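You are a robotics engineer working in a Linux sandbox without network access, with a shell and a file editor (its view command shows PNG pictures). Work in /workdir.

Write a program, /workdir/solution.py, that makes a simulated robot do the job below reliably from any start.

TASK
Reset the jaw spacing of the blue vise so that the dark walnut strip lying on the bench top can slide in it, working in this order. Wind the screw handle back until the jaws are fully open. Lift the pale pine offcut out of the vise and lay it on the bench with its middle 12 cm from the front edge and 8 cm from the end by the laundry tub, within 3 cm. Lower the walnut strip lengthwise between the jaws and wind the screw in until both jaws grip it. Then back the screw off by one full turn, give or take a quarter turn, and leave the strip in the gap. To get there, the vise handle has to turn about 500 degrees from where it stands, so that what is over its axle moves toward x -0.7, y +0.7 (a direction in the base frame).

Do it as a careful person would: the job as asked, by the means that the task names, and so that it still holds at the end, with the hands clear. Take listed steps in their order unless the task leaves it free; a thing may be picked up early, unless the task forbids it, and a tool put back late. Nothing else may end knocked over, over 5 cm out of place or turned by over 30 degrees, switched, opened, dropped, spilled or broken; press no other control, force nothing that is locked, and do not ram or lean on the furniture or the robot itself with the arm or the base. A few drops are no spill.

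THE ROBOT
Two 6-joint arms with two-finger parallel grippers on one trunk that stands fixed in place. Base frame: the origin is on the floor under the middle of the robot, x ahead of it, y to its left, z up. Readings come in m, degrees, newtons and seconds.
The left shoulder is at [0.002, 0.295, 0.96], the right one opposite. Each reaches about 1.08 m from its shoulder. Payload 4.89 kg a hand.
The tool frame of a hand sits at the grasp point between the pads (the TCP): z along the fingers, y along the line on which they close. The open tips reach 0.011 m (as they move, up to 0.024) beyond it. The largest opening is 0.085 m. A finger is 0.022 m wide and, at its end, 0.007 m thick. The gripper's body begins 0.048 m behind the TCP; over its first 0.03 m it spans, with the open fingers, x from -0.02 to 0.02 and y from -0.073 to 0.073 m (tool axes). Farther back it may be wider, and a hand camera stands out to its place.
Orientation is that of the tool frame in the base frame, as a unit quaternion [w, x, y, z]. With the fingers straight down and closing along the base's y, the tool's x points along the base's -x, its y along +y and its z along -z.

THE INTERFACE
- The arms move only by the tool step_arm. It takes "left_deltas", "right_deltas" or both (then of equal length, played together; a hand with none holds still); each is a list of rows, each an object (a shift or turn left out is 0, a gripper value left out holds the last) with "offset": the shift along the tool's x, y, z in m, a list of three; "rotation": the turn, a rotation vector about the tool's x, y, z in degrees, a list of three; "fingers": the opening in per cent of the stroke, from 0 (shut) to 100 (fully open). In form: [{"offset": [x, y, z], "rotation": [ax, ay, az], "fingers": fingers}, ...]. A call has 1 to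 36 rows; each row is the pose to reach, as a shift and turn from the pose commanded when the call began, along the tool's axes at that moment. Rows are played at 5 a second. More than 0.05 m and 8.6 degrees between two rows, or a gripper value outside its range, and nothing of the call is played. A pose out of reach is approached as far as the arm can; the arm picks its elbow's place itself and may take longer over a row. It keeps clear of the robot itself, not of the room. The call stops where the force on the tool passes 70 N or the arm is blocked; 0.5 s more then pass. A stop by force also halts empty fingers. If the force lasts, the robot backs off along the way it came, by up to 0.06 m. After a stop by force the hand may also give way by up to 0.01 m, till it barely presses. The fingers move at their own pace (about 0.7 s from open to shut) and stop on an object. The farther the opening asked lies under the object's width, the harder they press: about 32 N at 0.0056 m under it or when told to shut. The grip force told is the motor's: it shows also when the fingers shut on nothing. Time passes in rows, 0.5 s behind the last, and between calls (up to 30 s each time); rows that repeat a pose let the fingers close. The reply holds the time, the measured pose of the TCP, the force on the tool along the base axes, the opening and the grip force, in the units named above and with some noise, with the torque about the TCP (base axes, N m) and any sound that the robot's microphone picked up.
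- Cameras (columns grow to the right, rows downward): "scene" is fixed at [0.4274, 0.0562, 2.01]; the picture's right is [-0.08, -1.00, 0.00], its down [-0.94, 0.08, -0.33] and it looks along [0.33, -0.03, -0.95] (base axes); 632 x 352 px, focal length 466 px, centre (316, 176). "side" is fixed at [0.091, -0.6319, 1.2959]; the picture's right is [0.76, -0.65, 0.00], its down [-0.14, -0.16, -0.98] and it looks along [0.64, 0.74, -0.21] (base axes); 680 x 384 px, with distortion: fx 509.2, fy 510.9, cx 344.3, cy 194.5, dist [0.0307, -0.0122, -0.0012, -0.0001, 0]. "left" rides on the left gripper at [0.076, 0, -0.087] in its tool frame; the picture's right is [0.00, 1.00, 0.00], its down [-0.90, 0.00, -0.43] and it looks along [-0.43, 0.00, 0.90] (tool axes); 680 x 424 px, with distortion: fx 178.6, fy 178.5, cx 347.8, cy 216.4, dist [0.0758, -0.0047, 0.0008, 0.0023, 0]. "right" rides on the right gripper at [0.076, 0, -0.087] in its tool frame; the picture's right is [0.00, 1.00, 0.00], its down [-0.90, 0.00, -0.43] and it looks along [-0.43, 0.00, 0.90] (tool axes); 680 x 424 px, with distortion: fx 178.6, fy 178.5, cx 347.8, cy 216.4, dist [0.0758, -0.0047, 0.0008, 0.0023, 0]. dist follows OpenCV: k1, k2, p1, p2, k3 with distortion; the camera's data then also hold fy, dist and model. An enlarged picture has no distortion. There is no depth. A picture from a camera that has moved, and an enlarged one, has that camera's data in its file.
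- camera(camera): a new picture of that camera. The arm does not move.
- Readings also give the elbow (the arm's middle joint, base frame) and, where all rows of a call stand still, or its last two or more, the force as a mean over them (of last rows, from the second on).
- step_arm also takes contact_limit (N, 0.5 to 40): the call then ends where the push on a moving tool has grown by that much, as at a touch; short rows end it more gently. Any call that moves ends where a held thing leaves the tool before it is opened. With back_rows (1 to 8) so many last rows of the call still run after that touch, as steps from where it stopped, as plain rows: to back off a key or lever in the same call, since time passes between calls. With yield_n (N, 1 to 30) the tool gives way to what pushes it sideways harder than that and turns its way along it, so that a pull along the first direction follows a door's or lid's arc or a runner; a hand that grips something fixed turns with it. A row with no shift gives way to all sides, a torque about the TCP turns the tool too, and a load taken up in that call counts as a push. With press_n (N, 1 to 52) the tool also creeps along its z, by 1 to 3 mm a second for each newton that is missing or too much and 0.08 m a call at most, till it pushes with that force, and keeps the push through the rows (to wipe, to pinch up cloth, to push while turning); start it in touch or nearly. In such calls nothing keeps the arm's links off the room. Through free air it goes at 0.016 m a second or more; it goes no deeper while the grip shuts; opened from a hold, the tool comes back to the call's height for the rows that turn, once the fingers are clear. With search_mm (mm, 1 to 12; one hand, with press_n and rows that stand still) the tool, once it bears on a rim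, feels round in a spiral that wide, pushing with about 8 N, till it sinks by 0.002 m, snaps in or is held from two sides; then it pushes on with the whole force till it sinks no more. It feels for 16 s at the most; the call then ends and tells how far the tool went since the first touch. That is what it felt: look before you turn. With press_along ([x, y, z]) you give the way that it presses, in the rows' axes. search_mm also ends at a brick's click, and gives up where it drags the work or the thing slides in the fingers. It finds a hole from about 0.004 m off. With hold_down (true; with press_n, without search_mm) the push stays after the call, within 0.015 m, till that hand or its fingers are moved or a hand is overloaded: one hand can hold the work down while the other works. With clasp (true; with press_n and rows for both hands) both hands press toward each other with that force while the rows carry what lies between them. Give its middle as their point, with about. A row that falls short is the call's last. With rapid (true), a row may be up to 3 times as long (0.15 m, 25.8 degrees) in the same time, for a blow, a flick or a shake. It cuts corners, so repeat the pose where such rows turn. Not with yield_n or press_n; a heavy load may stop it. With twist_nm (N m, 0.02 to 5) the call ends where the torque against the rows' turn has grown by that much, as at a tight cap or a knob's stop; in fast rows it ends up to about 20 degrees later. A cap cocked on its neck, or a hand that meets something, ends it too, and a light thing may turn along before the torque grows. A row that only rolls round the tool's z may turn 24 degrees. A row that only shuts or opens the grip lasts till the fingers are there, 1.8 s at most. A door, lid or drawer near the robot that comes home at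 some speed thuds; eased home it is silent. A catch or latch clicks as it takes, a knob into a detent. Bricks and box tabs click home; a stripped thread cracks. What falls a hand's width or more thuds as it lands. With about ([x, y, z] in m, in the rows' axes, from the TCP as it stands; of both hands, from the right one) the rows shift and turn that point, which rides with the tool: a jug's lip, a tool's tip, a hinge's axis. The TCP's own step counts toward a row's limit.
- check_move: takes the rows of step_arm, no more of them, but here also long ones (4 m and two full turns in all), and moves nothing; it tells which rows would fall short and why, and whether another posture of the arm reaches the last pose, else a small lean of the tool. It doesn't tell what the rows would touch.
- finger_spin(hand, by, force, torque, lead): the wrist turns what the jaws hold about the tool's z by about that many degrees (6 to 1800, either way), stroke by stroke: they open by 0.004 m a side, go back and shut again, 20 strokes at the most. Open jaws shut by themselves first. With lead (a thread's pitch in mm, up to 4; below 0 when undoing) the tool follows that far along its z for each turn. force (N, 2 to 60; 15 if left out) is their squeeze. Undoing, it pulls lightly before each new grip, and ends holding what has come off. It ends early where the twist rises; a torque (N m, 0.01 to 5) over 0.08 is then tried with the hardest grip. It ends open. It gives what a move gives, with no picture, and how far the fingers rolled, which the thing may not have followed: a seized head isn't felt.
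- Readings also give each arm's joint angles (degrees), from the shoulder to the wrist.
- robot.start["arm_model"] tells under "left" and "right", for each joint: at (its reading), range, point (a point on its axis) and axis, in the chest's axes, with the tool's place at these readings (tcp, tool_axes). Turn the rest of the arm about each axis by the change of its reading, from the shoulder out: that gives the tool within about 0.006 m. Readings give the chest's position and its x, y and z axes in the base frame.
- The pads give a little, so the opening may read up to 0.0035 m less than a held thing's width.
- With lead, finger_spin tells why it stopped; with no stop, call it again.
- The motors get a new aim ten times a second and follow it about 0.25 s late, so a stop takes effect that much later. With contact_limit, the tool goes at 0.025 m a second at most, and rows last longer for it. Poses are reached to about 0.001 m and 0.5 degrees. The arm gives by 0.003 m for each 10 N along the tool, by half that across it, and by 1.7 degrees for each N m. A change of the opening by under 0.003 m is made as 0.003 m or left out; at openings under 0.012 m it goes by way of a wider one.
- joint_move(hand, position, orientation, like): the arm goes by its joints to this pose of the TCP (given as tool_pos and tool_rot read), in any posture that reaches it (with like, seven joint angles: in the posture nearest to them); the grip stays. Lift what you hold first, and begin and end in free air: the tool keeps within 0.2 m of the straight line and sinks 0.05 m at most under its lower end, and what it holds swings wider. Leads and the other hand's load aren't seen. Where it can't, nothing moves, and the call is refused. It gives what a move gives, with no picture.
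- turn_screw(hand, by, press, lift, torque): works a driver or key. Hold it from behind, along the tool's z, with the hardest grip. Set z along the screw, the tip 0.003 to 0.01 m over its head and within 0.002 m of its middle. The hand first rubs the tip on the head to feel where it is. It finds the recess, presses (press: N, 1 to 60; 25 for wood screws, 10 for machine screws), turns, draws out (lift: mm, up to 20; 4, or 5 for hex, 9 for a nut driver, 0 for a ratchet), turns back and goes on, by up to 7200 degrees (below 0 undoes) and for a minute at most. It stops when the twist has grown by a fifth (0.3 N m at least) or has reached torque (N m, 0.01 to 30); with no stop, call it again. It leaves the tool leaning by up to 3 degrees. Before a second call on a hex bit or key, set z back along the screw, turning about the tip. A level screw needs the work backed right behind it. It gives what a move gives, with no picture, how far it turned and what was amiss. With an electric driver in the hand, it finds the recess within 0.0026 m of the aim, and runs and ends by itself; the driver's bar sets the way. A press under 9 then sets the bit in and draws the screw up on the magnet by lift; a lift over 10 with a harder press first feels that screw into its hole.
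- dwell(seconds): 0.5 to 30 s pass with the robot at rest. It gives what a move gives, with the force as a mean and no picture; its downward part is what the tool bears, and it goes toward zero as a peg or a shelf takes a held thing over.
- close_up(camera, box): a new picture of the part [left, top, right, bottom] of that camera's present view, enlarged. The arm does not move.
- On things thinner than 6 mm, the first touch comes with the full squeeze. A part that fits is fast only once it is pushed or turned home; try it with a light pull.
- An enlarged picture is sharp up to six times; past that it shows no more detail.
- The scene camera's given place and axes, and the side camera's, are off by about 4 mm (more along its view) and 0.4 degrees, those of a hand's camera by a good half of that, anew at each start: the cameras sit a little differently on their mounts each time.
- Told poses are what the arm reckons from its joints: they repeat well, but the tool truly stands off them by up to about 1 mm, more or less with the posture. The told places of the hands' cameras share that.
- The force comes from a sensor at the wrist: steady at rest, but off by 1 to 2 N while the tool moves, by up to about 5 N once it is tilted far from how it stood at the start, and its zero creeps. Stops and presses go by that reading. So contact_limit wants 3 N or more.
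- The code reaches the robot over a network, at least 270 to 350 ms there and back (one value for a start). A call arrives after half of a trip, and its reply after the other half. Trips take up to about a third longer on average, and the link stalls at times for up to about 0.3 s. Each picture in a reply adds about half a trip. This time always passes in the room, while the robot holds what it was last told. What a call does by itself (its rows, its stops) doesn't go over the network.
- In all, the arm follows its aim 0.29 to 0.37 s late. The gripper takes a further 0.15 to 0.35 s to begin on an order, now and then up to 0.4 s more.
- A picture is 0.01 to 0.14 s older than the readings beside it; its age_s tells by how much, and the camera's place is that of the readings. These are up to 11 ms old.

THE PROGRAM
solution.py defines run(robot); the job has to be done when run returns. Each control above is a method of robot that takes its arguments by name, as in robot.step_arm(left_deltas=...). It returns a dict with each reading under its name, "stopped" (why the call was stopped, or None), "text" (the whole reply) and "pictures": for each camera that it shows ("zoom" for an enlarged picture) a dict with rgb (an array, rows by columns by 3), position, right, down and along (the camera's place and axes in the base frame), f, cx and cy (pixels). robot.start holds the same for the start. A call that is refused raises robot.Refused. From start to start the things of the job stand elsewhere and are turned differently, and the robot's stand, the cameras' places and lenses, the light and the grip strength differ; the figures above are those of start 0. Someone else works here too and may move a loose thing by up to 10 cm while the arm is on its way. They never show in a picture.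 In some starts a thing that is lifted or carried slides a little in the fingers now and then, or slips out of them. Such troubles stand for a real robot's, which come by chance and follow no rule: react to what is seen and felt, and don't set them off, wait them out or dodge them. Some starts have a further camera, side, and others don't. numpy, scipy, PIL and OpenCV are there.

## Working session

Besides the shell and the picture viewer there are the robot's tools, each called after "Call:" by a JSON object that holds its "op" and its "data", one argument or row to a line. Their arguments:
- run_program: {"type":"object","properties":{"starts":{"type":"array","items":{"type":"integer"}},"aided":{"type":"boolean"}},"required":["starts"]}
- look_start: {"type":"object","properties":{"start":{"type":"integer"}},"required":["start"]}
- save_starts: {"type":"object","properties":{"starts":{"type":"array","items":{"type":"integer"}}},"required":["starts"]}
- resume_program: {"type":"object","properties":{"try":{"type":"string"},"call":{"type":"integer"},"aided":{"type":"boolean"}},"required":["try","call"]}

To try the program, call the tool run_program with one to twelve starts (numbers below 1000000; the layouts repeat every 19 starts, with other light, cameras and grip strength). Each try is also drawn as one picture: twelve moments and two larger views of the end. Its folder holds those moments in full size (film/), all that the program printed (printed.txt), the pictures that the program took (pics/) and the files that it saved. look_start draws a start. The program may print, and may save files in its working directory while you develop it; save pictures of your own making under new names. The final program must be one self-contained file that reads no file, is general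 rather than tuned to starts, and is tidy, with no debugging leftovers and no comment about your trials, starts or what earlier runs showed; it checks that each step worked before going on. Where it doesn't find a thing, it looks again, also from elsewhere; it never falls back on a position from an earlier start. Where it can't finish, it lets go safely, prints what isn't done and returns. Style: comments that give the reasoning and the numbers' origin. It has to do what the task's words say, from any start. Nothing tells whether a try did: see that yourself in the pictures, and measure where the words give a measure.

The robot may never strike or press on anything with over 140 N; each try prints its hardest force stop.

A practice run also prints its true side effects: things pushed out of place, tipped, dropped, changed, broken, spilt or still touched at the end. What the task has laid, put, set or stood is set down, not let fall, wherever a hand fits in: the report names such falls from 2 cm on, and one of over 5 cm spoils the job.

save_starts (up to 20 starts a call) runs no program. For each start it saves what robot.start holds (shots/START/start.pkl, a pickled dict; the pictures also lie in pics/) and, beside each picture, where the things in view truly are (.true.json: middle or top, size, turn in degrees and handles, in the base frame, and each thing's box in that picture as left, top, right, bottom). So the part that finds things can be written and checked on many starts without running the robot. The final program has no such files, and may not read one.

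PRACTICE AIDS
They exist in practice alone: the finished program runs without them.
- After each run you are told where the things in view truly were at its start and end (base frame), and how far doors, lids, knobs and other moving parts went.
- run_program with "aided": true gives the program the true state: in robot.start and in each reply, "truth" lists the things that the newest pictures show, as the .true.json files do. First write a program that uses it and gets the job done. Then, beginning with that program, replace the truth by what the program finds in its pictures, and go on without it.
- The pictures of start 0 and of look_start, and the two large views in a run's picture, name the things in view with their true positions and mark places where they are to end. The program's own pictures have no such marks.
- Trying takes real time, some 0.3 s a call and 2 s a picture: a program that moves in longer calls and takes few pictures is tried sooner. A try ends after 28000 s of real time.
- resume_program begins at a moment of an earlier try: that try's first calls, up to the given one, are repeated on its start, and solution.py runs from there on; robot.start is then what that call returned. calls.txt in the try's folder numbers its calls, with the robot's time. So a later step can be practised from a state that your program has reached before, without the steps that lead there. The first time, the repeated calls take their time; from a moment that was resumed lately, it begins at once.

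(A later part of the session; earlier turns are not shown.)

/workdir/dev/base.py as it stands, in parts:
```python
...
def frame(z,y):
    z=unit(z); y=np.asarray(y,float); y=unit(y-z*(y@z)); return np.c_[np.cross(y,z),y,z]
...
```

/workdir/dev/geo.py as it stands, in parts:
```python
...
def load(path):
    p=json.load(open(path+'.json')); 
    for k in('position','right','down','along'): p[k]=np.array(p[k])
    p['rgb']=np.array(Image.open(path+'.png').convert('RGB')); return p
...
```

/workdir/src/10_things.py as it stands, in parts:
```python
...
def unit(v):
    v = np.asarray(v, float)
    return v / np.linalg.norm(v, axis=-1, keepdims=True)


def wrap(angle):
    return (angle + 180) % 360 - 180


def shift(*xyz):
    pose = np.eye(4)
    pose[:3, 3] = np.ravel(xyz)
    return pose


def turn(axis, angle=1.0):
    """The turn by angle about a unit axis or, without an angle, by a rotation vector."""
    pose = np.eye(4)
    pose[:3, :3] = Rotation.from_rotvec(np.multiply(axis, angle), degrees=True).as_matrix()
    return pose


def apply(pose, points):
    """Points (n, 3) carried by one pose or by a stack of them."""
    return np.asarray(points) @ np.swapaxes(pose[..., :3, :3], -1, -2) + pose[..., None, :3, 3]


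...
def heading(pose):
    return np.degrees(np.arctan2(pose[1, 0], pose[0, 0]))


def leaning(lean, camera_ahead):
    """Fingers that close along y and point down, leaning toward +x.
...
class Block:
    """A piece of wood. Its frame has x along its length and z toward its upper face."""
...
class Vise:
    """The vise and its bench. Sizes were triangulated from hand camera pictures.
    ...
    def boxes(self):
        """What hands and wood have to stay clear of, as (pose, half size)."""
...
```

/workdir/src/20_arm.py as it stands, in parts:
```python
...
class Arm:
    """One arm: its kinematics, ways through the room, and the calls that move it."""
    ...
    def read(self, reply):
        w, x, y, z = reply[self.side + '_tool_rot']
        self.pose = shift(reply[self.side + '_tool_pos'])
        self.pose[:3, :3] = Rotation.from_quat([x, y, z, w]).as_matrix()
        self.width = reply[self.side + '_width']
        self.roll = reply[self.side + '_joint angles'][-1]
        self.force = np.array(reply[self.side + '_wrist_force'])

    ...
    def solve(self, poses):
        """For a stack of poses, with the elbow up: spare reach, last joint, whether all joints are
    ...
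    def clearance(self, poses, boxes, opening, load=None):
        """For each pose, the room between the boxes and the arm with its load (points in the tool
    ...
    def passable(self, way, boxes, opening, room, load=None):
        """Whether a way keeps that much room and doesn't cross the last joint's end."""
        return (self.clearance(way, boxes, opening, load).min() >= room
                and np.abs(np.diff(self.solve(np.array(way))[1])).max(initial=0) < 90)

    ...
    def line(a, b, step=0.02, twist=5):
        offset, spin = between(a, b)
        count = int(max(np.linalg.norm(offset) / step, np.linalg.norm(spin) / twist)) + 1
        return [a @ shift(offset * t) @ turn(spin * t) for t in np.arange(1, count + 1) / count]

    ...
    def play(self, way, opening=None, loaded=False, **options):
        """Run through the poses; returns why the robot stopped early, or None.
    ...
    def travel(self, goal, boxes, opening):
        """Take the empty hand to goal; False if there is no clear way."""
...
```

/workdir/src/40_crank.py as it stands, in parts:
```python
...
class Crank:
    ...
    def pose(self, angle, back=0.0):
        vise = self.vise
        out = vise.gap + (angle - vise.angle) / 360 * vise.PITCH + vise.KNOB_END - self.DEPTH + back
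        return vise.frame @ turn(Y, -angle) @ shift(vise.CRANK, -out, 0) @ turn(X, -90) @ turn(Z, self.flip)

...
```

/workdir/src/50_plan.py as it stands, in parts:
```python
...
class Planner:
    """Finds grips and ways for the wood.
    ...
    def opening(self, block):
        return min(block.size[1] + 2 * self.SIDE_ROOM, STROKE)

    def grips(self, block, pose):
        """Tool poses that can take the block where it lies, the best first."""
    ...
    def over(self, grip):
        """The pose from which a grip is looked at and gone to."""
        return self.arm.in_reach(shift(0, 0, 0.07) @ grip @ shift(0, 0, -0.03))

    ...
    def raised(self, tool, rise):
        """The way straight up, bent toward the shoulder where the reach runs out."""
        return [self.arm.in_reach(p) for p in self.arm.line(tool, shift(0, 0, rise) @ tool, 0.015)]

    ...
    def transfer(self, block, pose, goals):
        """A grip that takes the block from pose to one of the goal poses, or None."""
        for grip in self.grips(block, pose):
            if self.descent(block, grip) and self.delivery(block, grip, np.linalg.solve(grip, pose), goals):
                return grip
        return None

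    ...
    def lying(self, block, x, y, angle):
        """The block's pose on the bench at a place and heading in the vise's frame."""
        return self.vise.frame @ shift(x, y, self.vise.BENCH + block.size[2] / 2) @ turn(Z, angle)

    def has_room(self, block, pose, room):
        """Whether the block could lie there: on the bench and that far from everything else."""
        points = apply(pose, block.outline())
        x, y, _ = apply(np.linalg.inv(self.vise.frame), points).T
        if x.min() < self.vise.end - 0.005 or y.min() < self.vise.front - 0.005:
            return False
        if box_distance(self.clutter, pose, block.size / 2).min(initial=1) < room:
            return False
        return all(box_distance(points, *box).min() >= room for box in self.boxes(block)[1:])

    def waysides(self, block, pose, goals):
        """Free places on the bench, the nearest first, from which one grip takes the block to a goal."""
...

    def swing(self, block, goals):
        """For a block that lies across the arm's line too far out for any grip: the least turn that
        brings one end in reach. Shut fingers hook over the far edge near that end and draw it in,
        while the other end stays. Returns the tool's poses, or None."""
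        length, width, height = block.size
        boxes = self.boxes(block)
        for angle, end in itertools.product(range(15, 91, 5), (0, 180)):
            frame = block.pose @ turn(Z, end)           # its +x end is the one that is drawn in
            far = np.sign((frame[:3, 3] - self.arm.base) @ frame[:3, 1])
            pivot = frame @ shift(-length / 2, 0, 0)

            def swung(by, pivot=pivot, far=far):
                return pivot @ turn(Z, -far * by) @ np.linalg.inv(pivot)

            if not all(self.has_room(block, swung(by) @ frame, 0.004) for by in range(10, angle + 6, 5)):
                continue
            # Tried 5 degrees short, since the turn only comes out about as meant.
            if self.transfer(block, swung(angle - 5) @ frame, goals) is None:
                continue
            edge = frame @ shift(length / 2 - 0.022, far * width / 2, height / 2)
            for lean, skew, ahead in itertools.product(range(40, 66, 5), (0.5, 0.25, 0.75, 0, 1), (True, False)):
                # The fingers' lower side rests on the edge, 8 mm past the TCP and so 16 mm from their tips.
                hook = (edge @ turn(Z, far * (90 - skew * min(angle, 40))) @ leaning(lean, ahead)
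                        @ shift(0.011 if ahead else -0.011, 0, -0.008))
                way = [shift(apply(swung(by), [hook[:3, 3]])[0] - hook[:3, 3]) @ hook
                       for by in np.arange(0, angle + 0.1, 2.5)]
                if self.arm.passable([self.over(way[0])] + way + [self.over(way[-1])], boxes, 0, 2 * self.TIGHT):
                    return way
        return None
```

View /workdir/dev/m0.png

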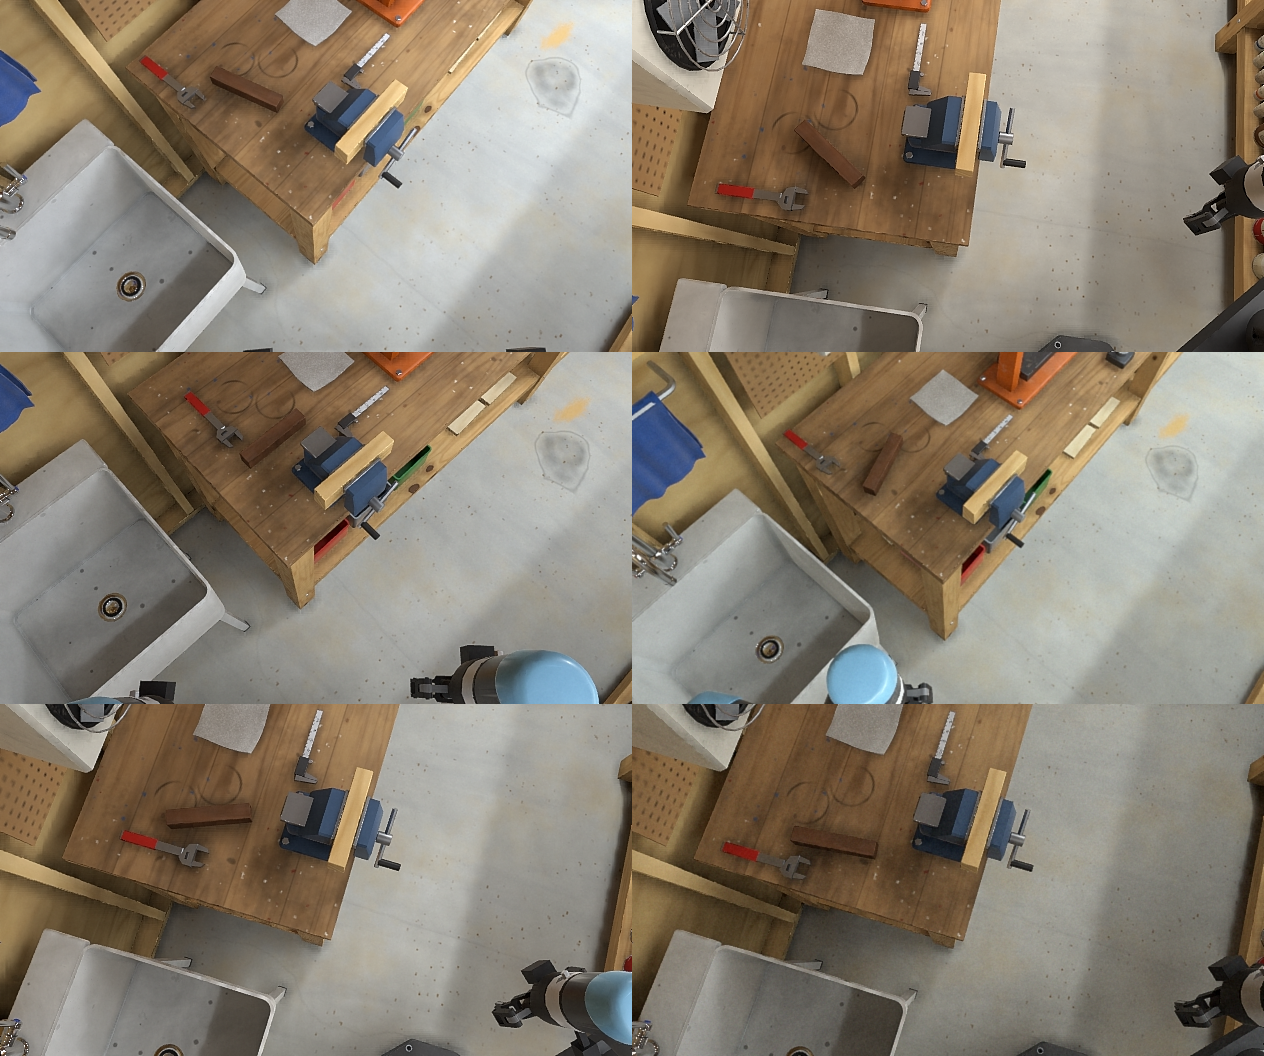

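```bash
cd /workdir; cat > dev/diag.py <<'E'
import pickle,json,time,sys
exec(''.join(open('/workdir/src/'+f).read() for f in('10_things.py','20_arm.py','40_crank.py','50_plan.py')))
class R: pass
def goals_w(vise,w): return [vise.frame@shift(dx,-vise.gap/2,vise.FLOOR+w.size[2]/2) for dx in(0,-0.004,-0.008,-0.012)]
def desc(pl,g):
    z=g[:3,2]; sp,roll,_,_=pl.arm.solve(g[None])
    return 'dir %.0f lean %.0f roll %.0f spare %.3f'%(np.degrees(np.arctan2(z[1],z[0])),np.degrees(np.arccos(-z[2])),roll[0],sp[0])
for i in map(int,sys.argv[1:]):
    r=R(); r.start=pickle.load(open(f'/workdir/shots/{i}/start.pkl','rb'))
    T={x['name']:x for x in json.load(open(f'/workdir/shots/{i}/pics/000_scene.true.json'))['things']}
    arm=Arm(r,'left'); piv=np.array(T['vise handle']['pivot'])
    vise=Vise(shift(piv)@turn(Z,-45)@shift(0,0.1053,0)); vise.gap=0.0484; vise.front=0.52-0.5734; vise.end=0.45-(piv[0]-piv[1])*.7071
    pine=Block('pine',(0.22,0.038,0.06)); w=Block('walnut',(0.2,0.038,0.038))
    w.pose=shift(T['walnut offcut']['centre'])@turn(Z,T['walnut offcut']['yaw'])
    pl=Planner(arm,vise,[pine,w]); t=time.time()
    pine.pose=pl.lying(pine,vise.end+0.08,vise.front+0.12,90)
    G=goals_w(vise,w)
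    length,_,height=w.size
    level = max(height / 2 - 0.022, 0.029 - height / 2)
    print(i,len(pl.grips(w,w.pose)))
    for end,inset,lean,ahead in itertools.product((0,180),(0.02,),range(10,66,5),(False,True)):
        g=w.pose@turn(Z,end)@shift(inset-length/2,0,level)@leaning(lean,ahead)
        sp,roll,fits,_=arm.solve(g[None])
        if sp[0]<0: continue
        rooms=[arm.clearance([g],[b],pl.opening(w))[0] for b in pl.boxes(w)]
        print(end,inset,lean,ahead,desc(pl,g),fits,np.round(min(rooms),4),np.argmin(rooms),np.round(min(rooms[1:]),4),1+np.argmin(rooms[1:]))
E
python3 dev/diag.py 2 16
```

```text
2 0
180 0.02 15 False dir -45 lean 15 roll -39 spare 0.011 [ True] -0.0012 10 -0.0012 10
180 0.02 15 True dir -45 lean 15 roll 141 spare 0.011 [ True] -0.0012 10 -0.0012 10
180 0.02 20 False dir -45 lean 20 roll -39 spare 0.030 [ True] -0.0043 10 -0.0043 10
180 0.02 20 True dir -45 lean 20 roll 141 spare 0.030 [ True] -0.0043 10 -0.0043 10
180 0.02 25 False dir -45 lean 25 roll -39 spare 0.047 [ True] -0.0074 10 -0.0074 10
180 0.02 25 True dir -45 lean 25 roll 141 spare 0.047 [ True] -0.0074 10 -0.0074 10
180 0.02 30 False dir -45 lean 30 roll -38 spare 0.064 [ True] -0.0103 10 -0.0103 10
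180 0.02 30 True dir -45 lean 30 roll 142 spare 0.064 [ True] -0.0103 10 -0.0103 10
180 0.02 35 False dir -45 lean 35 roll -37 spare 0.079 [ True] -0.013 10 -0.013 10
180 0.02 35 True dir -45 lean 35 roll 143 spare 0.079 [ True] -0.013 10 -0.013 10
180 0.02 40 False dir -45 lean 40 roll -36 spare 0.092 [ True] -0.0155 10 -0.0155 10
180 0.02 40 True dir -45 lean 40 roll 144 spare 0.092 [ True] -0.0155 10 -0.0155 10
180 0.02 45 False dir -45 lean 45 roll -35 spare 0.103 [ True] -0.0173 10 -0.0173 10
180 0.02 45 True dir -45 lean 45 roll 145 spare 0.103 [ True] -0.0173 10 -0.0173 10
180 0.02 50 False dir -45 lean 50 roll -33 spare 0.113 [ True] -0.0173 10 -0.0173 10
180 0.02 50 True dir -45 lean 50 roll 147 spare 0.113 [ True] -0.0173 10 -0.0173 10
180 0.02 55 False dir -45 lean 55 roll -31 spare 0.119 [ True] -0.0173 10 -0.0173 10
180 0.02 55 True dir -45 lean 55 roll 149 spare 0.119 [ True] -0.0173 10 -0.0173 10
180 0.02 60 False dir -45 lean 60 roll -28 spare 0.123 [ True] -0.0185 10 -0.0185 10
180 0.02 60 True dir -45 lean 60 roll 152 spare 0.123 [ True] -0.0185 10 -0.0185 10
180 0.02 65 False dir -45 lean 65 roll -25 spare 0.123 [ True] -0.0233 0 -0.0227 10
180 0.02 65 True dir -45 lean 65 roll 155 spare 0.123 [ True] -0.0227 10 -0.0227 10
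16 0
180 0.02 10 False dir -45 lean 10 roll -39 spare 0.014 [ True] -0.0115 10 -0.0115 10
180 0.02 10 True dir -45 lean 10 roll 141 spare 0.014 [ True] -0.0115 10 -0.0115 10
180 0.02 15 False dir -45 lean 15 roll -40 spare 0.033 [ True] -0.0122 10 -0.0122 10
180 0.02 15 True dir -45 lean 15 roll 140 spare 0.033 [ True] -0.0122 10 -0.0122 10
180 0.02 20 False dir -45 lean 20 roll -40 spare 0.051 [ True] -0.0132 10 -0.0132 10
180 0.02 20 True dir -45 lean 20 roll 140 spare 0.051 [ True] -0.0132 10 -0.0132 10
180 0.02 25 False dir -45 lean 25 roll -40 spare 0.069 [ True] -0.0144 10 -0.0144 10
180 0.02 25 True dir -45 lean 25 roll 140 spare 0.069 [ True] -0.0144 10 -0.0144 10
180 0.02 30 False dir -45 lean 30 roll -39 spare 0.085 [ True] -0.0158 10 -0.0158 10
180 0.02 30 True dir -45 lean 30 roll 141 spare 0.085 [ True] -0.0158 10 -0.0158 10
180 0.02 35 False dir -45 lean 35 roll -39 spare 0.100 [ True] -0.0173 10 -0.0173 10
180 0.02 35 True dir -45 lean 35 roll 141 spare 0.100 [ True] -0.0173 10 -0.0173 10
180 0.02 40 False dir -45 lean 40 roll -38 spare 0.114 [ True] -0.0173 10 -0.0173 10
180 0.02 40 True dir -45 lean 40 roll 142 spare 0.114 [ True] -0.0173 10 -0.0173 10
180 0.02 45 False dir -45 lean 45 roll -36 spare 0.125 [ True] -0.0173 10 -0.0173 10
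180 0.02 45 True dir -45 lean 45 roll 144 spare 0.125 [ True] -0.0173 10 -0.0173 10
180 0.02 50 False dir -45 lean 50 roll -34 spare 0.134 [ True] -0.0173 10 -0.0173 10
180 0.02 50 True dir -45 lean 50 roll 146 spare 0.134 [ True] -0.0173 10 -0.0173 10
180 0.02 55 False dir -45 lean 55 roll -32 spare 0.141 [ True] -0.0173 10 -0.0173 10
180 0.02 55 True dir -45 lean 55 roll 148 spare 0.141 [ True] -0.0173 10 -0.0173 10
180 0.02 60 False dir -45 lean 60 roll -29 spare 0.144 [ True] -0.0173 10 -0.0173 10
180 0.02 60 True dir -45 lean 60 roll 151 spare 0.144 [ True] -0.0173 10 -0.0173 10
180 0.02 65 False dir -45 lean 65 roll -26 spare 0.145 [ True] -0.0173 10 -0.0173 10
180 0.02 65 True dir -45 lean 65 roll 154 spare 0.145 [ True] -0.0173 10 -0.0173 10
```

```bash
cd /workdir; cat > dev/plantest.py <<'E'
import pickle,json,time,sys
exec(''.join(open('/workdir/src/'+f).read() for f in('10_things.py','20_arm.py','40_crank.py','50_plan.py')))
class R: pass
def goals_w(vise,w): return [vise.frame@shift(dx,-vise.gap/2,vise.FLOOR+w.size[2]/2) for dx in(0,-0.004,-0.008,-0.012)]
def desc(pl,g):
    z=g[:3,2]; sp,roll,_,_=pl.arm.solve(g[None])
    return 'dir %.0f lean %.0f roll %.0f spare %.3f'%(np.degrees(np.arctan2(z[1],z[0])),np.degrees(np.arccos(-z[2])),roll[0],sp[0])
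for i in map(int,sys.argv[1:]):
    r=R(); r.start=pickle.load(open(f'/workdir/shots/{i}/start.pkl','rb'))
    T={x['name']:x for x in json.load(open(f'/workdir/shots/{i}/pics/000_scene.true.json'))['things']}
    arm=Arm(r,'left'); piv=np.array(T['vise handle']['pivot'])
    vise=Vise(shift(piv)@turn(Z,-45)@shift(0,0.1053,0)); vise.gap=0.0484; vise.front=0.52-0.5734; vise.end=0.45-(piv[0]-piv[1])*.7071
    pine=Block('pine',(0.22,0.038,0.06)); w=Block('walnut',(0.2,0.038,0.038))
    p0=shift(T['pine offcut']['centre'])@turn(Z,-45)@shift(0,-0.008,0); w.pose=shift(T['walnut offcut']['centre'])@turn(Z,T['walnut offcut']['yaw'])
    pl=Planner(arm,vise,[pine,w]); G=goals_w(vise,w)
    vise.end-=0.012
    for h,dx,dy in((90,0,0),(90,0,-.012),(120,0,0),(135,-.005,-.008),(60,0,0),(45,-.01,-.006)):
        t=time.time(); pine.pose=p0
        gp=[pl.lying(pine,vise.end+0.012+0.08+dx,vise.front+0.12+dy,h)]
        g=pl.transfer(pine,pine.pose,gp); s='h%d %.3f room %s pine '%(h,dy,pl.has_room(pine,gp[0],0.008))+(desc(pl,g) if g is not None else 'NONE'); pine.pose=gp[0]
        g=pl.transfer(w,w.pose,G)
        if g is not None: s+=' | direct '+desc(pl,g)
        else:
            done=False
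            if pl.grips(w,w.pose):
                for place in itertools.islice(pl.waysides(w,w.pose,G),12):
                    g=pl.transfer(w,w.pose,[place])
                    if g is not None: s+=' | stage '+desc(pl,g)+' to %s %.0f'%(np.round(place[:2,3]-w.pose[:2,3],3),wrap(heading(place)-heading(w.pose))); done=True; break
            if not done:
                way=pl.swing(w,G); s+=' | swing '+(desc(pl,way[0])+' by %.0f'%((len(way)-1)*2.5) if way else 'NONE')
        print(i,s,'%.1fs'%(time.time()-t),flush=True)
E
python3 dev/plantest.py 2 16 18 7 4 0 15
```

```text
2 h90 0.000 room True pine dir -45 lean 15 roll -23 spare 0.034 | swing NONE 0.6s
2 h90 -0.012 room True pine dir -45 lean 15 roll -23 spare 0.034 | direct dir -45 lean 20 roll 142 spare 0.023 0.2s
2 h120 0.000 room True pine dir -45 lean 15 roll 157 spare 0.034 | direct dir -45 lean 25 roll -38 spare 0.040 0.1s
2 h135 -0.008 room False pine dir -45 lean 15 roll 157 spare 0.034 | direct dir -45 lean 25 roll -38 spare 0.040 0.1s
2 h60 0.000 room True pine dir -45 lean 15 roll -23 spare 0.034 | swing NONE 0.2s
2 h45 -0.006 room False pine dir -45 lean 15 roll -23 spare 0.034 | direct dir -45 lean 25 roll -38 spare 0.040 0.2s
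16 h90 0.000 room True pine dir -45 lean 15 roll -23 spare 0.034 | swing NONE 0.3s
16 h90 -0.012 room True pine dir -45 lean 15 roll -23 spare 0.034 | swing NONE 0.3s
16 h120 0.000 room True pine dir -45 lean 15 roll 157 spare 0.034 | direct dir -45 lean 20 roll 140 spare 0.045 0.1s
16 h135 -0.008 room False pine dir -45 lean 15 roll 157 spare 0.034 | direct dir -45 lean 20 roll 140 spare 0.045 0.1s
16 h60 0.000 room True pine dir -45 lean 15 roll -23 spare 0.034 | direct dir -45 lean 35 roll 142 spare 0.093 0.2s
16 h45 -0.006 room False pine dir -45 lean 15 roll -23 spare 0.034 | direct dir -45 lean 20 roll 140 spare 0.045 0.2s
18 h90 0.000 room True pine dir -45 lean 15 roll -23 spare 0.034 | swing NONE 0.3s
18 h90 -0.012 room True pine dir -45 lean 15 roll -23 spare 0.034 | swing NONE 0.3s
18 h120 0.000 room True pine dir -45 lean 15 roll 157 spare 0.034 | direct dir -49 lean 20 roll 136 spare 0.032 0.2s
18 h135 -0.008 room False pine dir -45 lean 15 roll 157 spare 0.034 | direct dir -49 lean 20 roll 136 spare 0.032 0.1s
18 h60 0.000 room True pine dir -45 lean 15 roll -23 spare 0.034 | direct dir -49 lean 35 roll 137 spare 0.079 0.2s
18 h45 -0.006 room False pine dir -45 lean 15 roll -23 spare 0.034 | direct dir -49 lean 20 roll 136 spare 0.032 0.2s
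7 h90 0.000 room True pine dir -45 lean 15 roll -23 spare 0.034 | swing NONE 0.9s
7 h90 -0.012 room True pine dir -45 lean 15 roll -23 spare 0.034 | direct dir -43 lean 20 roll 143 spare 0.027 0.2s
7 h120 0.000 room True pine dir -45 lean 15 roll 157 spare 0.034 | direct dir -43 lean 25 roll -37 spare 0.045 0.1s
7 h135 -0.008 room False pine dir -45 lean 15 roll 157 spare 0.034 | direct dir -43 lean 25 roll -37 spare 0.045 0.1s
7 h60 0.000 room True pine dir -45 lean 15 roll -23 spare 0.034 | direct dir -43 lean 55 roll 150 spare 0.124 0.2s
7 h45 -0.006 room False pine dir -45 lean 15 roll -23 spare 0.034 | direct dir -43 lean 25 roll -37 spare 0.045 0.2s
4 h90 0.000 room True pine dir -45 lean 15 roll -23 spare 0.034 | swing NONE 12.7s
4 h90 -0.012 room True pine dir -45 lean 15 roll -23 spare 0.034 | swing dir -38 lean 55 roll 160 spare 0.009 by 30 0.4s
4 h120 0.000 room True pine dir -45 lean 15 roll 157 spare 0.034 | swing NONE 15.3s
4 h135 -0.008 room False pine dir -45 lean 15 roll 157 spare 0.034 | swing NONE 6.0s
4 h60 0.000 room True pine dir -45 lean 15 roll -23 spare 0.034 | swing NONE 9.1s
4 h45 -0.006 room False pine dir -45 lean 15 roll -23 spare 0.034 | swing dir -43 lean 60 roll 158 spare 0.009 by 40 5.4s
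0 h90 0.000 room True pine dir -45 lean 15 roll -23 spare 0.034 | swing dir -41 lean 40 roll 150 spare 0.018 by 20 1.0s
0 h90 -0.012 room True pine dir -45 lean 15 roll -23 spare 0.034 | swing dir -41 lean 40 roll 150 spare 0.018 by 20 0.5s
0 h120 0.000 room True pine dir -45 lean 15 roll 157 spare 0.034 | swing dir -41 lean 40 roll 150 spare 0.018 by 20 0.3s
0 h135 -0.008 room False pine dir -45 lean 15 roll 157 spare 0.034 | swing dir -41 lean 40 roll 150 spare 0.018 by 20 0.3s
0 h60 0.000 room True pine dir -45 lean 15 roll -23 spare 0.034 | swing dir -44 lean 40 roll 148 spare 0.015 by 25 2.6s
0 h45 -0.006 room False pine dir -45 lean 15 roll -23 spare 0.034 | swing dir -44 lean 40 roll 148 spare 0.015 by 25 3.0s
15 h90 0.000 room True pine dir -45 lean 15 roll -23 spare 0.034 | swing dir 8 lean 40 roll -170 spare 0.025 by 15 0.3s
15 h90 -0.012 room True pine dir -45 lean 15 roll -23 spare 0.034 | swing dir 8 lean 40 roll -170 spare 0.025 by 15 0.3s
15 h120 0.000 room True pine dir -45 lean 15 roll 157 spare 0.034 | swing dir 8 lean 40 roll -170 spare 0.025 by 15 0.2s
15 h135 -0.008 room False pine dir -45 lean 15 roll 157 spare 0.034 | swing dir 8 lean 40 roll -170 spare 0.025 by 15 0.2s
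15 h60 0.000 room True pine dir -45 lean 15 roll -23 spare 0.034 | swing dir 8 lean 40 roll -170 spare 0.025 by 15 0.2s
15 h45 -0.006 room False pine dir -45 lean 15 roll -23 spare 0.034 | swing dir 8 lean 40 roll -170 spare 0.025 by 15 0.2s
```

```bash
cd /workdir; cat src/10_things.py src/20_arm.py src/40_crank.py src/50_plan.py > solution.py; cat >> solution.py <<'E'
def tr(robot,name,cam='scene'):
    for x in robot.camera(camera=cam).get('truth',[]):
        if x['name'].startswith(name):
            print('   ',name,x['centre'],x.get('yaw'),x.get('tilt'),x.get('now')); return x
def run(robot):
    T={x['name']:x for x in robot.start['truth']}
    arm=Arm(robot,'left'); piv=np.array(T['vise handle']['pivot'])
    vise=Vise(shift(piv)@turn(Z,-45)@shift(0,0.1053,0)); vise.gap=0.04; vise.front=0.52-0.5734; vise.end=0.45-(piv[0]-piv[1])*.7071
    pine=Block('pine',(0.22,0.038,0.06)); w=Block('walnut',(0.2,0.038,0.038))
    pine.pose=shift(T['pine offcut']['centre'])@turn(Z,-45); 
    pl=Planner(arm,vise,[pine,w])
    for attempt in range(2):
        x=tr(robot,'walnut'); w.pose=shift(x['centre'])@turn(Z,x['yaw'])
        ends=apply(w.pose,[[s*0.08,0,0.019] for s in(-1,1)]); k=np.argmin(np.linalg.norm(ends-arm.base,axis=1)); p=ends[k]; q=ends[1-k]
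        rad=unit((p-arm.base)*[1,1,0]); d=np.degrees(np.arctan2(rad[1],rad[0]))
        best=None
        for lean in range(30,66,5):
            for dd in(0,-10,-20,10):
              for ahead in(True,False):
                g=shift(p)@turn(Z,d+dd)@leaning(lean,ahead)@shift(0.011 if ahead else -0.011,0,-0.024)
                room=arm.clearance([g,pl.over(g)],pl.boxes(w),0.0).min(); sp=arm.solve(g[None])[0][0]
                if room>0.008 and sp>0.02 and best is None: best=g; print(lean,dd,ahead,room,sp)
        g=best
        print(arm.travel(pl.over(g),pl.boxes(),0.0))
        arm.play(arm.line(arm.pose,shift(0,0,0.012)@g)); arm.play([arm.aim]*3); F0=arm.force
        print(arm.play(arm.line(arm.pose,shift(0,0,-0.006)@g,0.003),contact_limit=3),arm.pose[:3,3]-g[:3,3],arm.force-F0)
        tr(robot,'walnut')
        a=arm.pose; piv=shift(q); sgn=np.sign(np.cross(p-q,-rad)[2])
        way=[shift(apply(piv@turn(Z,sgn*by)@np.linalg.inv(piv),[p])[0]-p)@a for by in np.arange(0,20.1,1.5)]
        down=a[:3,:3].T@(-Z)
        print(arm.play([a]*4+way,press_n=6,press_along=down.tolist()),arm.pose[:3,3]-way[-1][:3,3],arm.force-F0,arm.width)
        tr(robot,'walnut'); robot.camera(camera='left')
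        arm.play(pl.raised(arm.pose,0.06))
        tr(robot,'walnut')
E
```

```text
(no output)
```

Call:
{"op": "run_program", "data": {
  "starts": [4],
  "aided": true
}}

```text
start 4: the program ran to its end; ended at 46 s after 24 calls; force stops 0; side effects: walnut offcut was dragged, not carried; picture: runs/012_start4/film.png
truly, at the start (base frame, m): vise handle middle [0.813, -0.161, 0.96], turned to 499.8 degrees (shut 0.0, open 2820.0); pine offcut middle [0.887, -0.103, 1.03], turned 135.0 degrees; machine bench front top [1.86, -0.969, 0.9], turned 135.0 degrees; walnut offcut middle [1.084, 0.166, 0.919], turned -113.0 degrees
truly, at the end (base frame, m): vise handle middle [0.813, -0.161, 0.96], turned to 499.8 degrees (shut 0.0, open 2820.0); pine offcut middle [0.887, -0.103, 1.03], turned 135.0 degrees; machine bench front top [1.86, -0.969, 0.9], turned 135.0 degrees; walnut offcut middle [1.037, 0.204, 0.919], turned -143.0 degrees; third adjustable wrench jaw middle [0.991, 0.25, 0.907], slid to 0.0 (shut 0.0, open 0.027); adjustable wrench middle [1.071, 0.3, 0.907], turned -137.0 degrees; vise jaw middle [0.894, -0.096, 0.988], slid to 0.0083 (shut 0.0, open 0.047); second caliper slider middle [1.092, -0.093, 0.904], slid to -0.0 (shut 0.0, open 0.13); vernier caliper middle [1.125, -0.148, 0.904], turned -45.0 degrees; wiping cloth middle [1.297, 0.0, 0.903], its own corners [[1.411, -0.004, 0.906], [1.304, 0.11, 0.903], [1.188, 0.005, 0.905], [1.295, -0.11, 0.903]], 100% lying open
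truly, parts that move: vise handle turns from 0 (shut) to 2820 (open) degrees: 499.8 at the start, 499.8 to 499.8 on the way, 499.8 at the end; vise jaw slides from 0 (shut) to 47 (open) mm: 8.3 at the start, 8.3 to 8.3 on the way, 8.3 at the end; third adjustable wrench jaw slides from 0 (shut) to 27 (open) mm: 0 at the start, 0 to 0 on the way, 0 at the end; second caliper slider slides from 0 (shut) to 130 (open) mm: -0 at the start, -0 to -0 on the way, -0 at the end; air filter fan turns from 0 (shut) to 360 (open) degrees: -0 at the start, -0 to -0 on the way, -0 at the end
    walnut [1.084, 0.166, 0.919] -113.0 0 None
50 -20 True 0.012861820301079286 0.03048664507847032
True
stopped in row 6 (left hand): the force on the tool changed by as much as was asked; the commanded pose now lies on the row's line, as far along as the tool got [-2.58767453e-04  3.23497898e-05  1.44660849e-03] [0.9 0.1 0.8]
    walnut [1.084, 0.166, 0.919] -113.0 0 None
None [ 0.00017745 -0.0001164  -0.0001    ] [ 0.8 -1.8  3.5] 0.0
    walnut [1.058, 0.183, 0.919] -128.0 0 None
    walnut [1.058, 0.183, 0.919] -128.0 0 None
    walnut [1.058, 0.183, 0.919] -128.0 0 None
30 0 False 0.010004597080914654 0.025546657707865683
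True
stopped in row 6 (left hand): the force on the tool changed by as much as was asked; the commanded pose now lies on the row's line, as far along as the tool got [1.14091483e-05 4.94661235e-04 1.51539031e-03] [ 0.2 -0.1  1.4]
    walnut [1.058, 0.183, 0.919] -128.0 0 None
None [ 0.0002368  -0.00241378 -0.0003    ] [ 1.2 -2.8  5.2] 0.0
    walnut [1.037, 0.204, 0.919] -143.0 0 None
    walnut [1.037, 0.204, 0.919] -143.0 0 None
```

```bash
cd /workdir; python3 - <<'E'
import re
s=open('src/50_plan.py').read()
a=s.index('    def swing(self')
s=s[:a]+'''    def swing(self, block, goals):
        """For a block that lies across the arm's line too far out for any grip: the least turn that
        brings one end in reach. The shut fingertips press on that end and draw it in, while the
        other end stays about where it is. Returns the tool's poses, or None."""
        length, _, height = block.size
        boxes = self.boxes(block)
        for angle, end in itertools.product(range(15, 91, 5), (0, 180)):
            frame = block.pose @ turn(Z, end)           # its +x end is the one that is drawn in
            far = np.sign((frame[:3, 3] - self.arm.base) @ frame[:3, 1])
            pivot = frame @ shift(-0.55 * length, 0, 0)     # friction at the tips puts it past the end

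            def swung(by, pivot=pivot, far=far):
                return pivot @ turn(Z, -far * by) @ np.linalg.inv(pivot)

            if not all(self.has_room(block, swung(by) @ frame, 0.004) for by in range(10, angle + 6, 5)):
                continue
            # Tried 5 degrees short, since the turn only comes out about as meant.
            if self.transfer(block, swung(angle - 5) @ frame, goals) is None:
                continue
            spot = apply(frame, [[length / 2 - 0.02, -far * 0.003, height / 2]])[0]
            out = spot - self.arm.base
            for lean, skew, ahead in itertools.product(range(30, 66, 5), (-10, -20, 0, 10), (True, False)):
                # What touches is the tips' lower edge: 24 mm past the TCP and half a finger's width aside.
                touch = (shift(spot) @ turn(Z, np.degrees(np.arctan2(out[1], out[0])) + skew)
                         @ leaning(lean, ahead) @ shift(0.011 if ahead else -0.011, 0, -0.024))
                way = [shift(apply(swung(by), [spot])[0] - spot) @ touch for by in np.arange(0, angle + 0.1, 1.25)]
                if self.arm.passable([self.over(way[0])] + way + [self.over(way[-1])], boxes, 0, 2 * self.TIGHT):
                    return way
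        return None

    def approach(self, block, goals):
        """The next thing to do to bring a block to a goal, or None: ('carry', grip, goals) or,
        where no grip suits both places, a carry to a wayside or ('swing', poses, None)."""
        grip = self.transfer(block, block.pose, goals)
        if grip is not None:
            return 'carry', grip, goals
        if self.grips(block, block.pose):
            for place in itertools.islice(self.waysides(block, block.pose, goals), 12):
                grip = self.transfer(block, block.pose, [place])
                if grip is not None:
                    return 'carry', grip, [place]
        way = self.swing(block, goals)
        return way and ('swing', way, None)
'''
s=s.replace("if x.min() < self.vise.end - 0.005 or y.min() < self.vise.front - 0.005:","if x.min() < self.vise.end - 0.02 or y.min() < self.vise.front - 0.02:     # an end may stand over")
open('src/50_plan.py','w').write(s)
E
cat > dev/plantest.py <<'E'
import pickle,json,time,sys
exec(''.join(open('/workdir/src/'+f).read() for f in('10_things.py','20_arm.py','40_crank.py','50_plan.py')))
class R: pass
def goals_w(vise,w): return [vise.frame@shift(dx,-vise.gap/2,vise.FLOOR+w.size[2]/2) for dx in(0,-0.004,-0.008,-0.012)]
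def desc(pl,g):
    z=g[:3,2]; sp,roll,_,_=pl.arm.solve(g[None])
    return 'dir %.0f lean %.0f roll %.0f spare %.3f'%(np.degrees(np.arctan2(z[1],z[0])),np.degrees(np.arccos(-z[2])),roll[0],sp[0])
for i in map(int,sys.argv[1:]):
    r=R(); r.start=pickle.load(open(f'/workdir/shots/{i}/start.pkl','rb'))
    T={x['name']:x for x in json.load(open(f'/workdir/shots/{i}/pics/000_scene.true.json'))['things']}
    arm=Arm(r,'left'); piv=np.array(T['vise handle']['pivot'])
    vise=Vise(shift(piv)@turn(Z,-45)@shift(0,0.1053,0)); vise.gap=0.0484; vise.front=0.52-0.5734; vise.end=0.45-(piv[0]-piv[1])*.7071
    pine=Block('pine',(0.22,0.038,0.06)); w=Block('walnut',(0.2,0.038,0.038))
    p0=shift(T['pine offcut']['centre'])@turn(Z,-45)@shift(0,-0.008,0); w.pose=shift(T['walnut offcut']['centre'])@turn(Z,T['walnut offcut']['yaw'])
    pl=Planner(arm,vise,[pine,w]); G=goals_w(vise,w)
    for h,dx,dy in((90,0,-.008),(120,0,-.008),(135,0,-.008),(60,-.008,0)):
        t=time.time(); pine.pose=p0
        gp=[pl.lying(pine,vise.end+0.08+dx,vise.front+0.12+dy,h)]
        g=pl.transfer(pine,pine.pose,gp); s='h%d %.3f room %s pine '%(h,dy,pl.has_room(pine,gp[0],0.008))+('ok' if g is not None else 'NONE'); pine.pose=gp[0]
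        a=pl.approach(w,G)
        if a is None: s+=' | NONE'
        elif a[0]=='carry': s+=(' | direct ' if a[2] is G else ' | stage ')+desc(pl,a[1])
        else: s+=' | swing '+desc(pl,a[1][0])+' by %.0f'%((len(a[1])-1)*1.25)
        print(i,s,'%.1fs'%(time.time()-t),flush=True)
E
python3 dev/plantest.py $(seq 0 18)
```

```text
0 h90 -0.008 room True pine ok | swing dir -27 lean 30 roll 162 spare 0.020 by 20 2.8s
0 h120 -0.008 room True pine ok | swing dir -27 lean 30 roll 162 spare 0.020 by 20 0.3s
0 h135 -0.008 room False pine NONE | swing dir -27 lean 30 roll 162 spare 0.020 by 20 1.0s
0 h60 0.000 room True pine ok | swing dir -27 lean 30 roll 162 spare 0.020 by 25 2.7s
1 h90 -0.008 room True pine ok | direct dir 10 lean 20 roll 17 spare 0.019 2.4s
1 h120 -0.008 room True pine ok | direct dir 10 lean 20 roll 17 spare 0.019 1.9s
1 h135 -0.008 room False pine NONE | direct dir 10 lean 25 roll 17 spare 0.036 0.8s
1 h60 0.000 room True pine ok | direct dir 10 lean 25 roll 17 spare 0.036 0.2s
2 h90 -0.008 room True pine ok | swing dir -26 lean 30 roll 162 spare 0.073 by 15 0.2s
2 h120 -0.008 room True pine ok | direct dir -45 lean 25 roll -38 spare 0.040 0.1s
2 h135 -0.008 room False pine NONE | direct dir -45 lean 25 roll -38 spare 0.040 0.8s
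2 h60 0.000 room True pine ok | NONE 0.2s
3 h90 -0.008 room True pine ok | direct dir -26 lean 20 roll 157 spare 0.036 0.2s
3 h120 -0.008 room True pine ok | direct dir -26 lean 20 roll 157 spare 0.036 0.1s
3 h135 -0.008 room False pine NONE | direct dir -26 lean 20 roll 157 spare 0.036 0.8s
3 h60 0.000 room True pine ok | direct dir -26 lean 20 roll 157 spare 0.036 0.2s
4 h90 -0.008 room True pine ok | swing dir -38 lean 45 roll 155 spare 0.021 by 30 0.7s
4 h120 -0.008 room True pine ok | swing dir -38 lean 45 roll 155 spare 0.021 by 30 0.4s
4 h135 -0.008 room False pine NONE | swing dir -38 lean 45 roll 155 spare 0.021 by 30 1.1s
4 h60 0.000 room True pine ok | swing dir -38 lean 45 roll 155 spare 0.021 by 40 4.0s
5 h90 -0.008 room True pine ok | swing dir -26 lean 30 roll 162 spare 0.058 by 15 2.8s
5 h120 -0.008 room True pine ok | swing dir -26 lean 30 roll 162 spare 0.058 by 15 1.9s
5 h135 -0.008 room False pine NONE | swing dir -26 lean 30 roll 162 spare 0.058 by 15 1.1s
5 h60 0.000 room True pine ok | swing dir -26 lean 30 roll 162 spare 0.058 by 15 2.7s
6 h90 -0.008 room True pine ok | direct dir -14 lean 20 roll -8 spare 0.038 0.2s
6 h120 -0.008 room True pine ok | direct dir -14 lean 20 roll -8 spare 0.038 0.1s
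6 h135 -0.008 room False pine NONE | direct dir -14 lean 20 roll -8 spare 0.038 0.8s
6 h60 0.000 room True pine ok | direct dir -14 lean 20 roll -8 spare 0.038 0.2s
7 h90 -0.008 room True pine ok | stage dir -43 lean 15 roll -37 spare 0.008 0.7s
7 h120 -0.008 room True pine ok | direct dir -43 lean 25 roll -37 spare 0.045 0.1s
7 h135 -0.008 room False pine NONE | direct dir -43 lean 25 roll -37 spare 0.045 0.8s
7 h60 0.000 room True pine ok | direct dir -43 lean 65 roll 156 spare 0.133 0.2s
8 h90 -0.008 room True pine ok | direct dir -49 lean 20 roll 129 spare 0.038 0.2s
8 h120 -0.008 room True pine ok | direct dir -49 lean 20 roll 129 spare 0.038 0.1s
8 h135 -0.008 room False pine NONE | direct dir -49 lean 20 roll 129 spare 0.038 0.8s
8 h60 0.000 room True pine ok | direct dir -49 lean 20 roll 129 spare 0.038 0.2s
9 h90 -0.008 room True pine ok | direct dir -67 lean 65 roll 121 spare 0.026 0.2s
9 h120 -0.008 room True pine ok | direct dir -67 lean 65 roll 121 spare 0.026 0.1s
9 h135 -0.008 room False pine NONE | direct dir -67 lean 65 roll 121 spare 0.026 0.8s
9 h60 0.000 room True pine ok | direct dir -67 lean 65 roll 121 spare 0.026 0.2s
10 h90 -0.008 room True pine ok | stage dir 18 lean 30 roll -155 spare 0.021 7.7s
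10 h120 -0.008 room True pine ok | direct dir 18 lean 35 roll 24 spare 0.034 0.8s
10 h135 -0.008 room False pine NONE | direct dir 18 lean 35 roll 24 spare 0.034 0.8s
10 h60 0.000 room True pine ok | stage dir 18 lean 30 roll -155 spare 0.021 3.7s
11 h90 -0.008 room True pine ok | direct dir -43 lean 30 roll -42 spare 0.032 0.2s
11 h120 -0.008 room True pine ok | direct dir -43 lean 30 roll -42 spare 0.032 0.1s
11 h135 -0.008 room False pine NONE | direct dir -43 lean 30 roll -42 spare 0.032 0.8s
11 h60 0.000 room True pine ok | direct dir -43 lean 30 roll -42 spare 0.032 0.2s
12 h90 -0.008 room True pine ok | direct dir 0 lean 20 roll 5 spare 0.071 0.2s
12 h120 -0.008 room True pine ok | direct dir 0 lean 20 roll 5 spare 0.071 0.1s
12 h135 -0.008 room False pine NONE | direct dir 0 lean 20 roll 5 spare 0.071 0.8s
12 h60 0.000 room True pine ok | direct dir 0 lean 20 roll 5 spare 0.071 0.2s
13 h90 -0.008 room True pine ok | direct dir -65 lean 50 roll 119 spare 0.035 0.2s
13 h120 -0.008 room True pine ok | direct dir -65 lean 50 roll 119 spare 0.035 0.1s
13 h135 -0.008 room False pine NONE | direct dir -65 lean 50 roll 119 spare 0.035 0.5s
13 h60 0.000 room True pine ok | direct dir -65 lean 50 roll 119 spare 0.035 0.2s
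14 h90 -0.008 room True pine ok | direct dir -37 lean 30 roll 150 spare 0.048 0.2s
14 h120 -0.008 room True pine ok | direct dir -37 lean 30 roll 150 spare 0.048 0.2s
14 h135 -0.008 room True pine ok | direct dir -37 lean 30 roll 150 spare 0.048 0.1s
14 h60 0.000 room True pine ok | direct dir -37 lean 30 roll 150 spare 0.048 0.1s
15 h90 -0.008 room True pine ok | swing dir -20 lean 30 roll 162 spare 0.026 by 15 0.3s
15 h120 -0.008 room True pine ok | swing dir -20 lean 30 roll 162 spare 0.026 by 15 0.1s
15 h135 -0.008 room False pine NONE | swing dir -20 lean 30 roll 162 spare 0.026 by 15 0.8s
15 h60 0.000 room True pine ok | swing dir -20 lean 30 roll 162 spare 0.026 by 15 0.2s
16 h90 -0.008 room True pine ok | NONE 0.2s
16 h120 -0.008 room True pine ok | direct dir -45 lean 20 roll 140 spare 0.045 0.1s
16 h135 -0.008 room False pine NONE | direct dir -45 lean 20 roll 140 spare 0.045 0.8s
16 h60 0.000 room True pine ok | direct dir -45 lean 35 roll -39 spare 0.100 0.2s
17 h90 -0.008 room True pine ok | direct dir -9 lean 20 roll -4 spare 0.057 0.2s
17 h120 -0.008 room True pine ok | direct dir -9 lean 20 roll -4 spare 0.057 0.1s
17 h135 -0.008 room False pine NONE | direct dir -9 lean 20 roll -4 spare 0.057 0.8s
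17 h60 0.000 room True pine ok | direct dir -9 lean 20 roll -4 spare 0.057 0.2s
18 h90 -0.008 room True pine ok | NONE 0.2s
18 h120 -0.008 room True pine ok | direct dir -49 lean 20 roll 136 spare 0.032 0.1s
18 h135 -0.008 room False pine NONE | direct dir -49 lean 20 roll 136 spare 0.032 0.8s
18 h60 0.000 room True pine ok | direct dir -49 lean 30 roll 136 spare 0.070 0.2s
```

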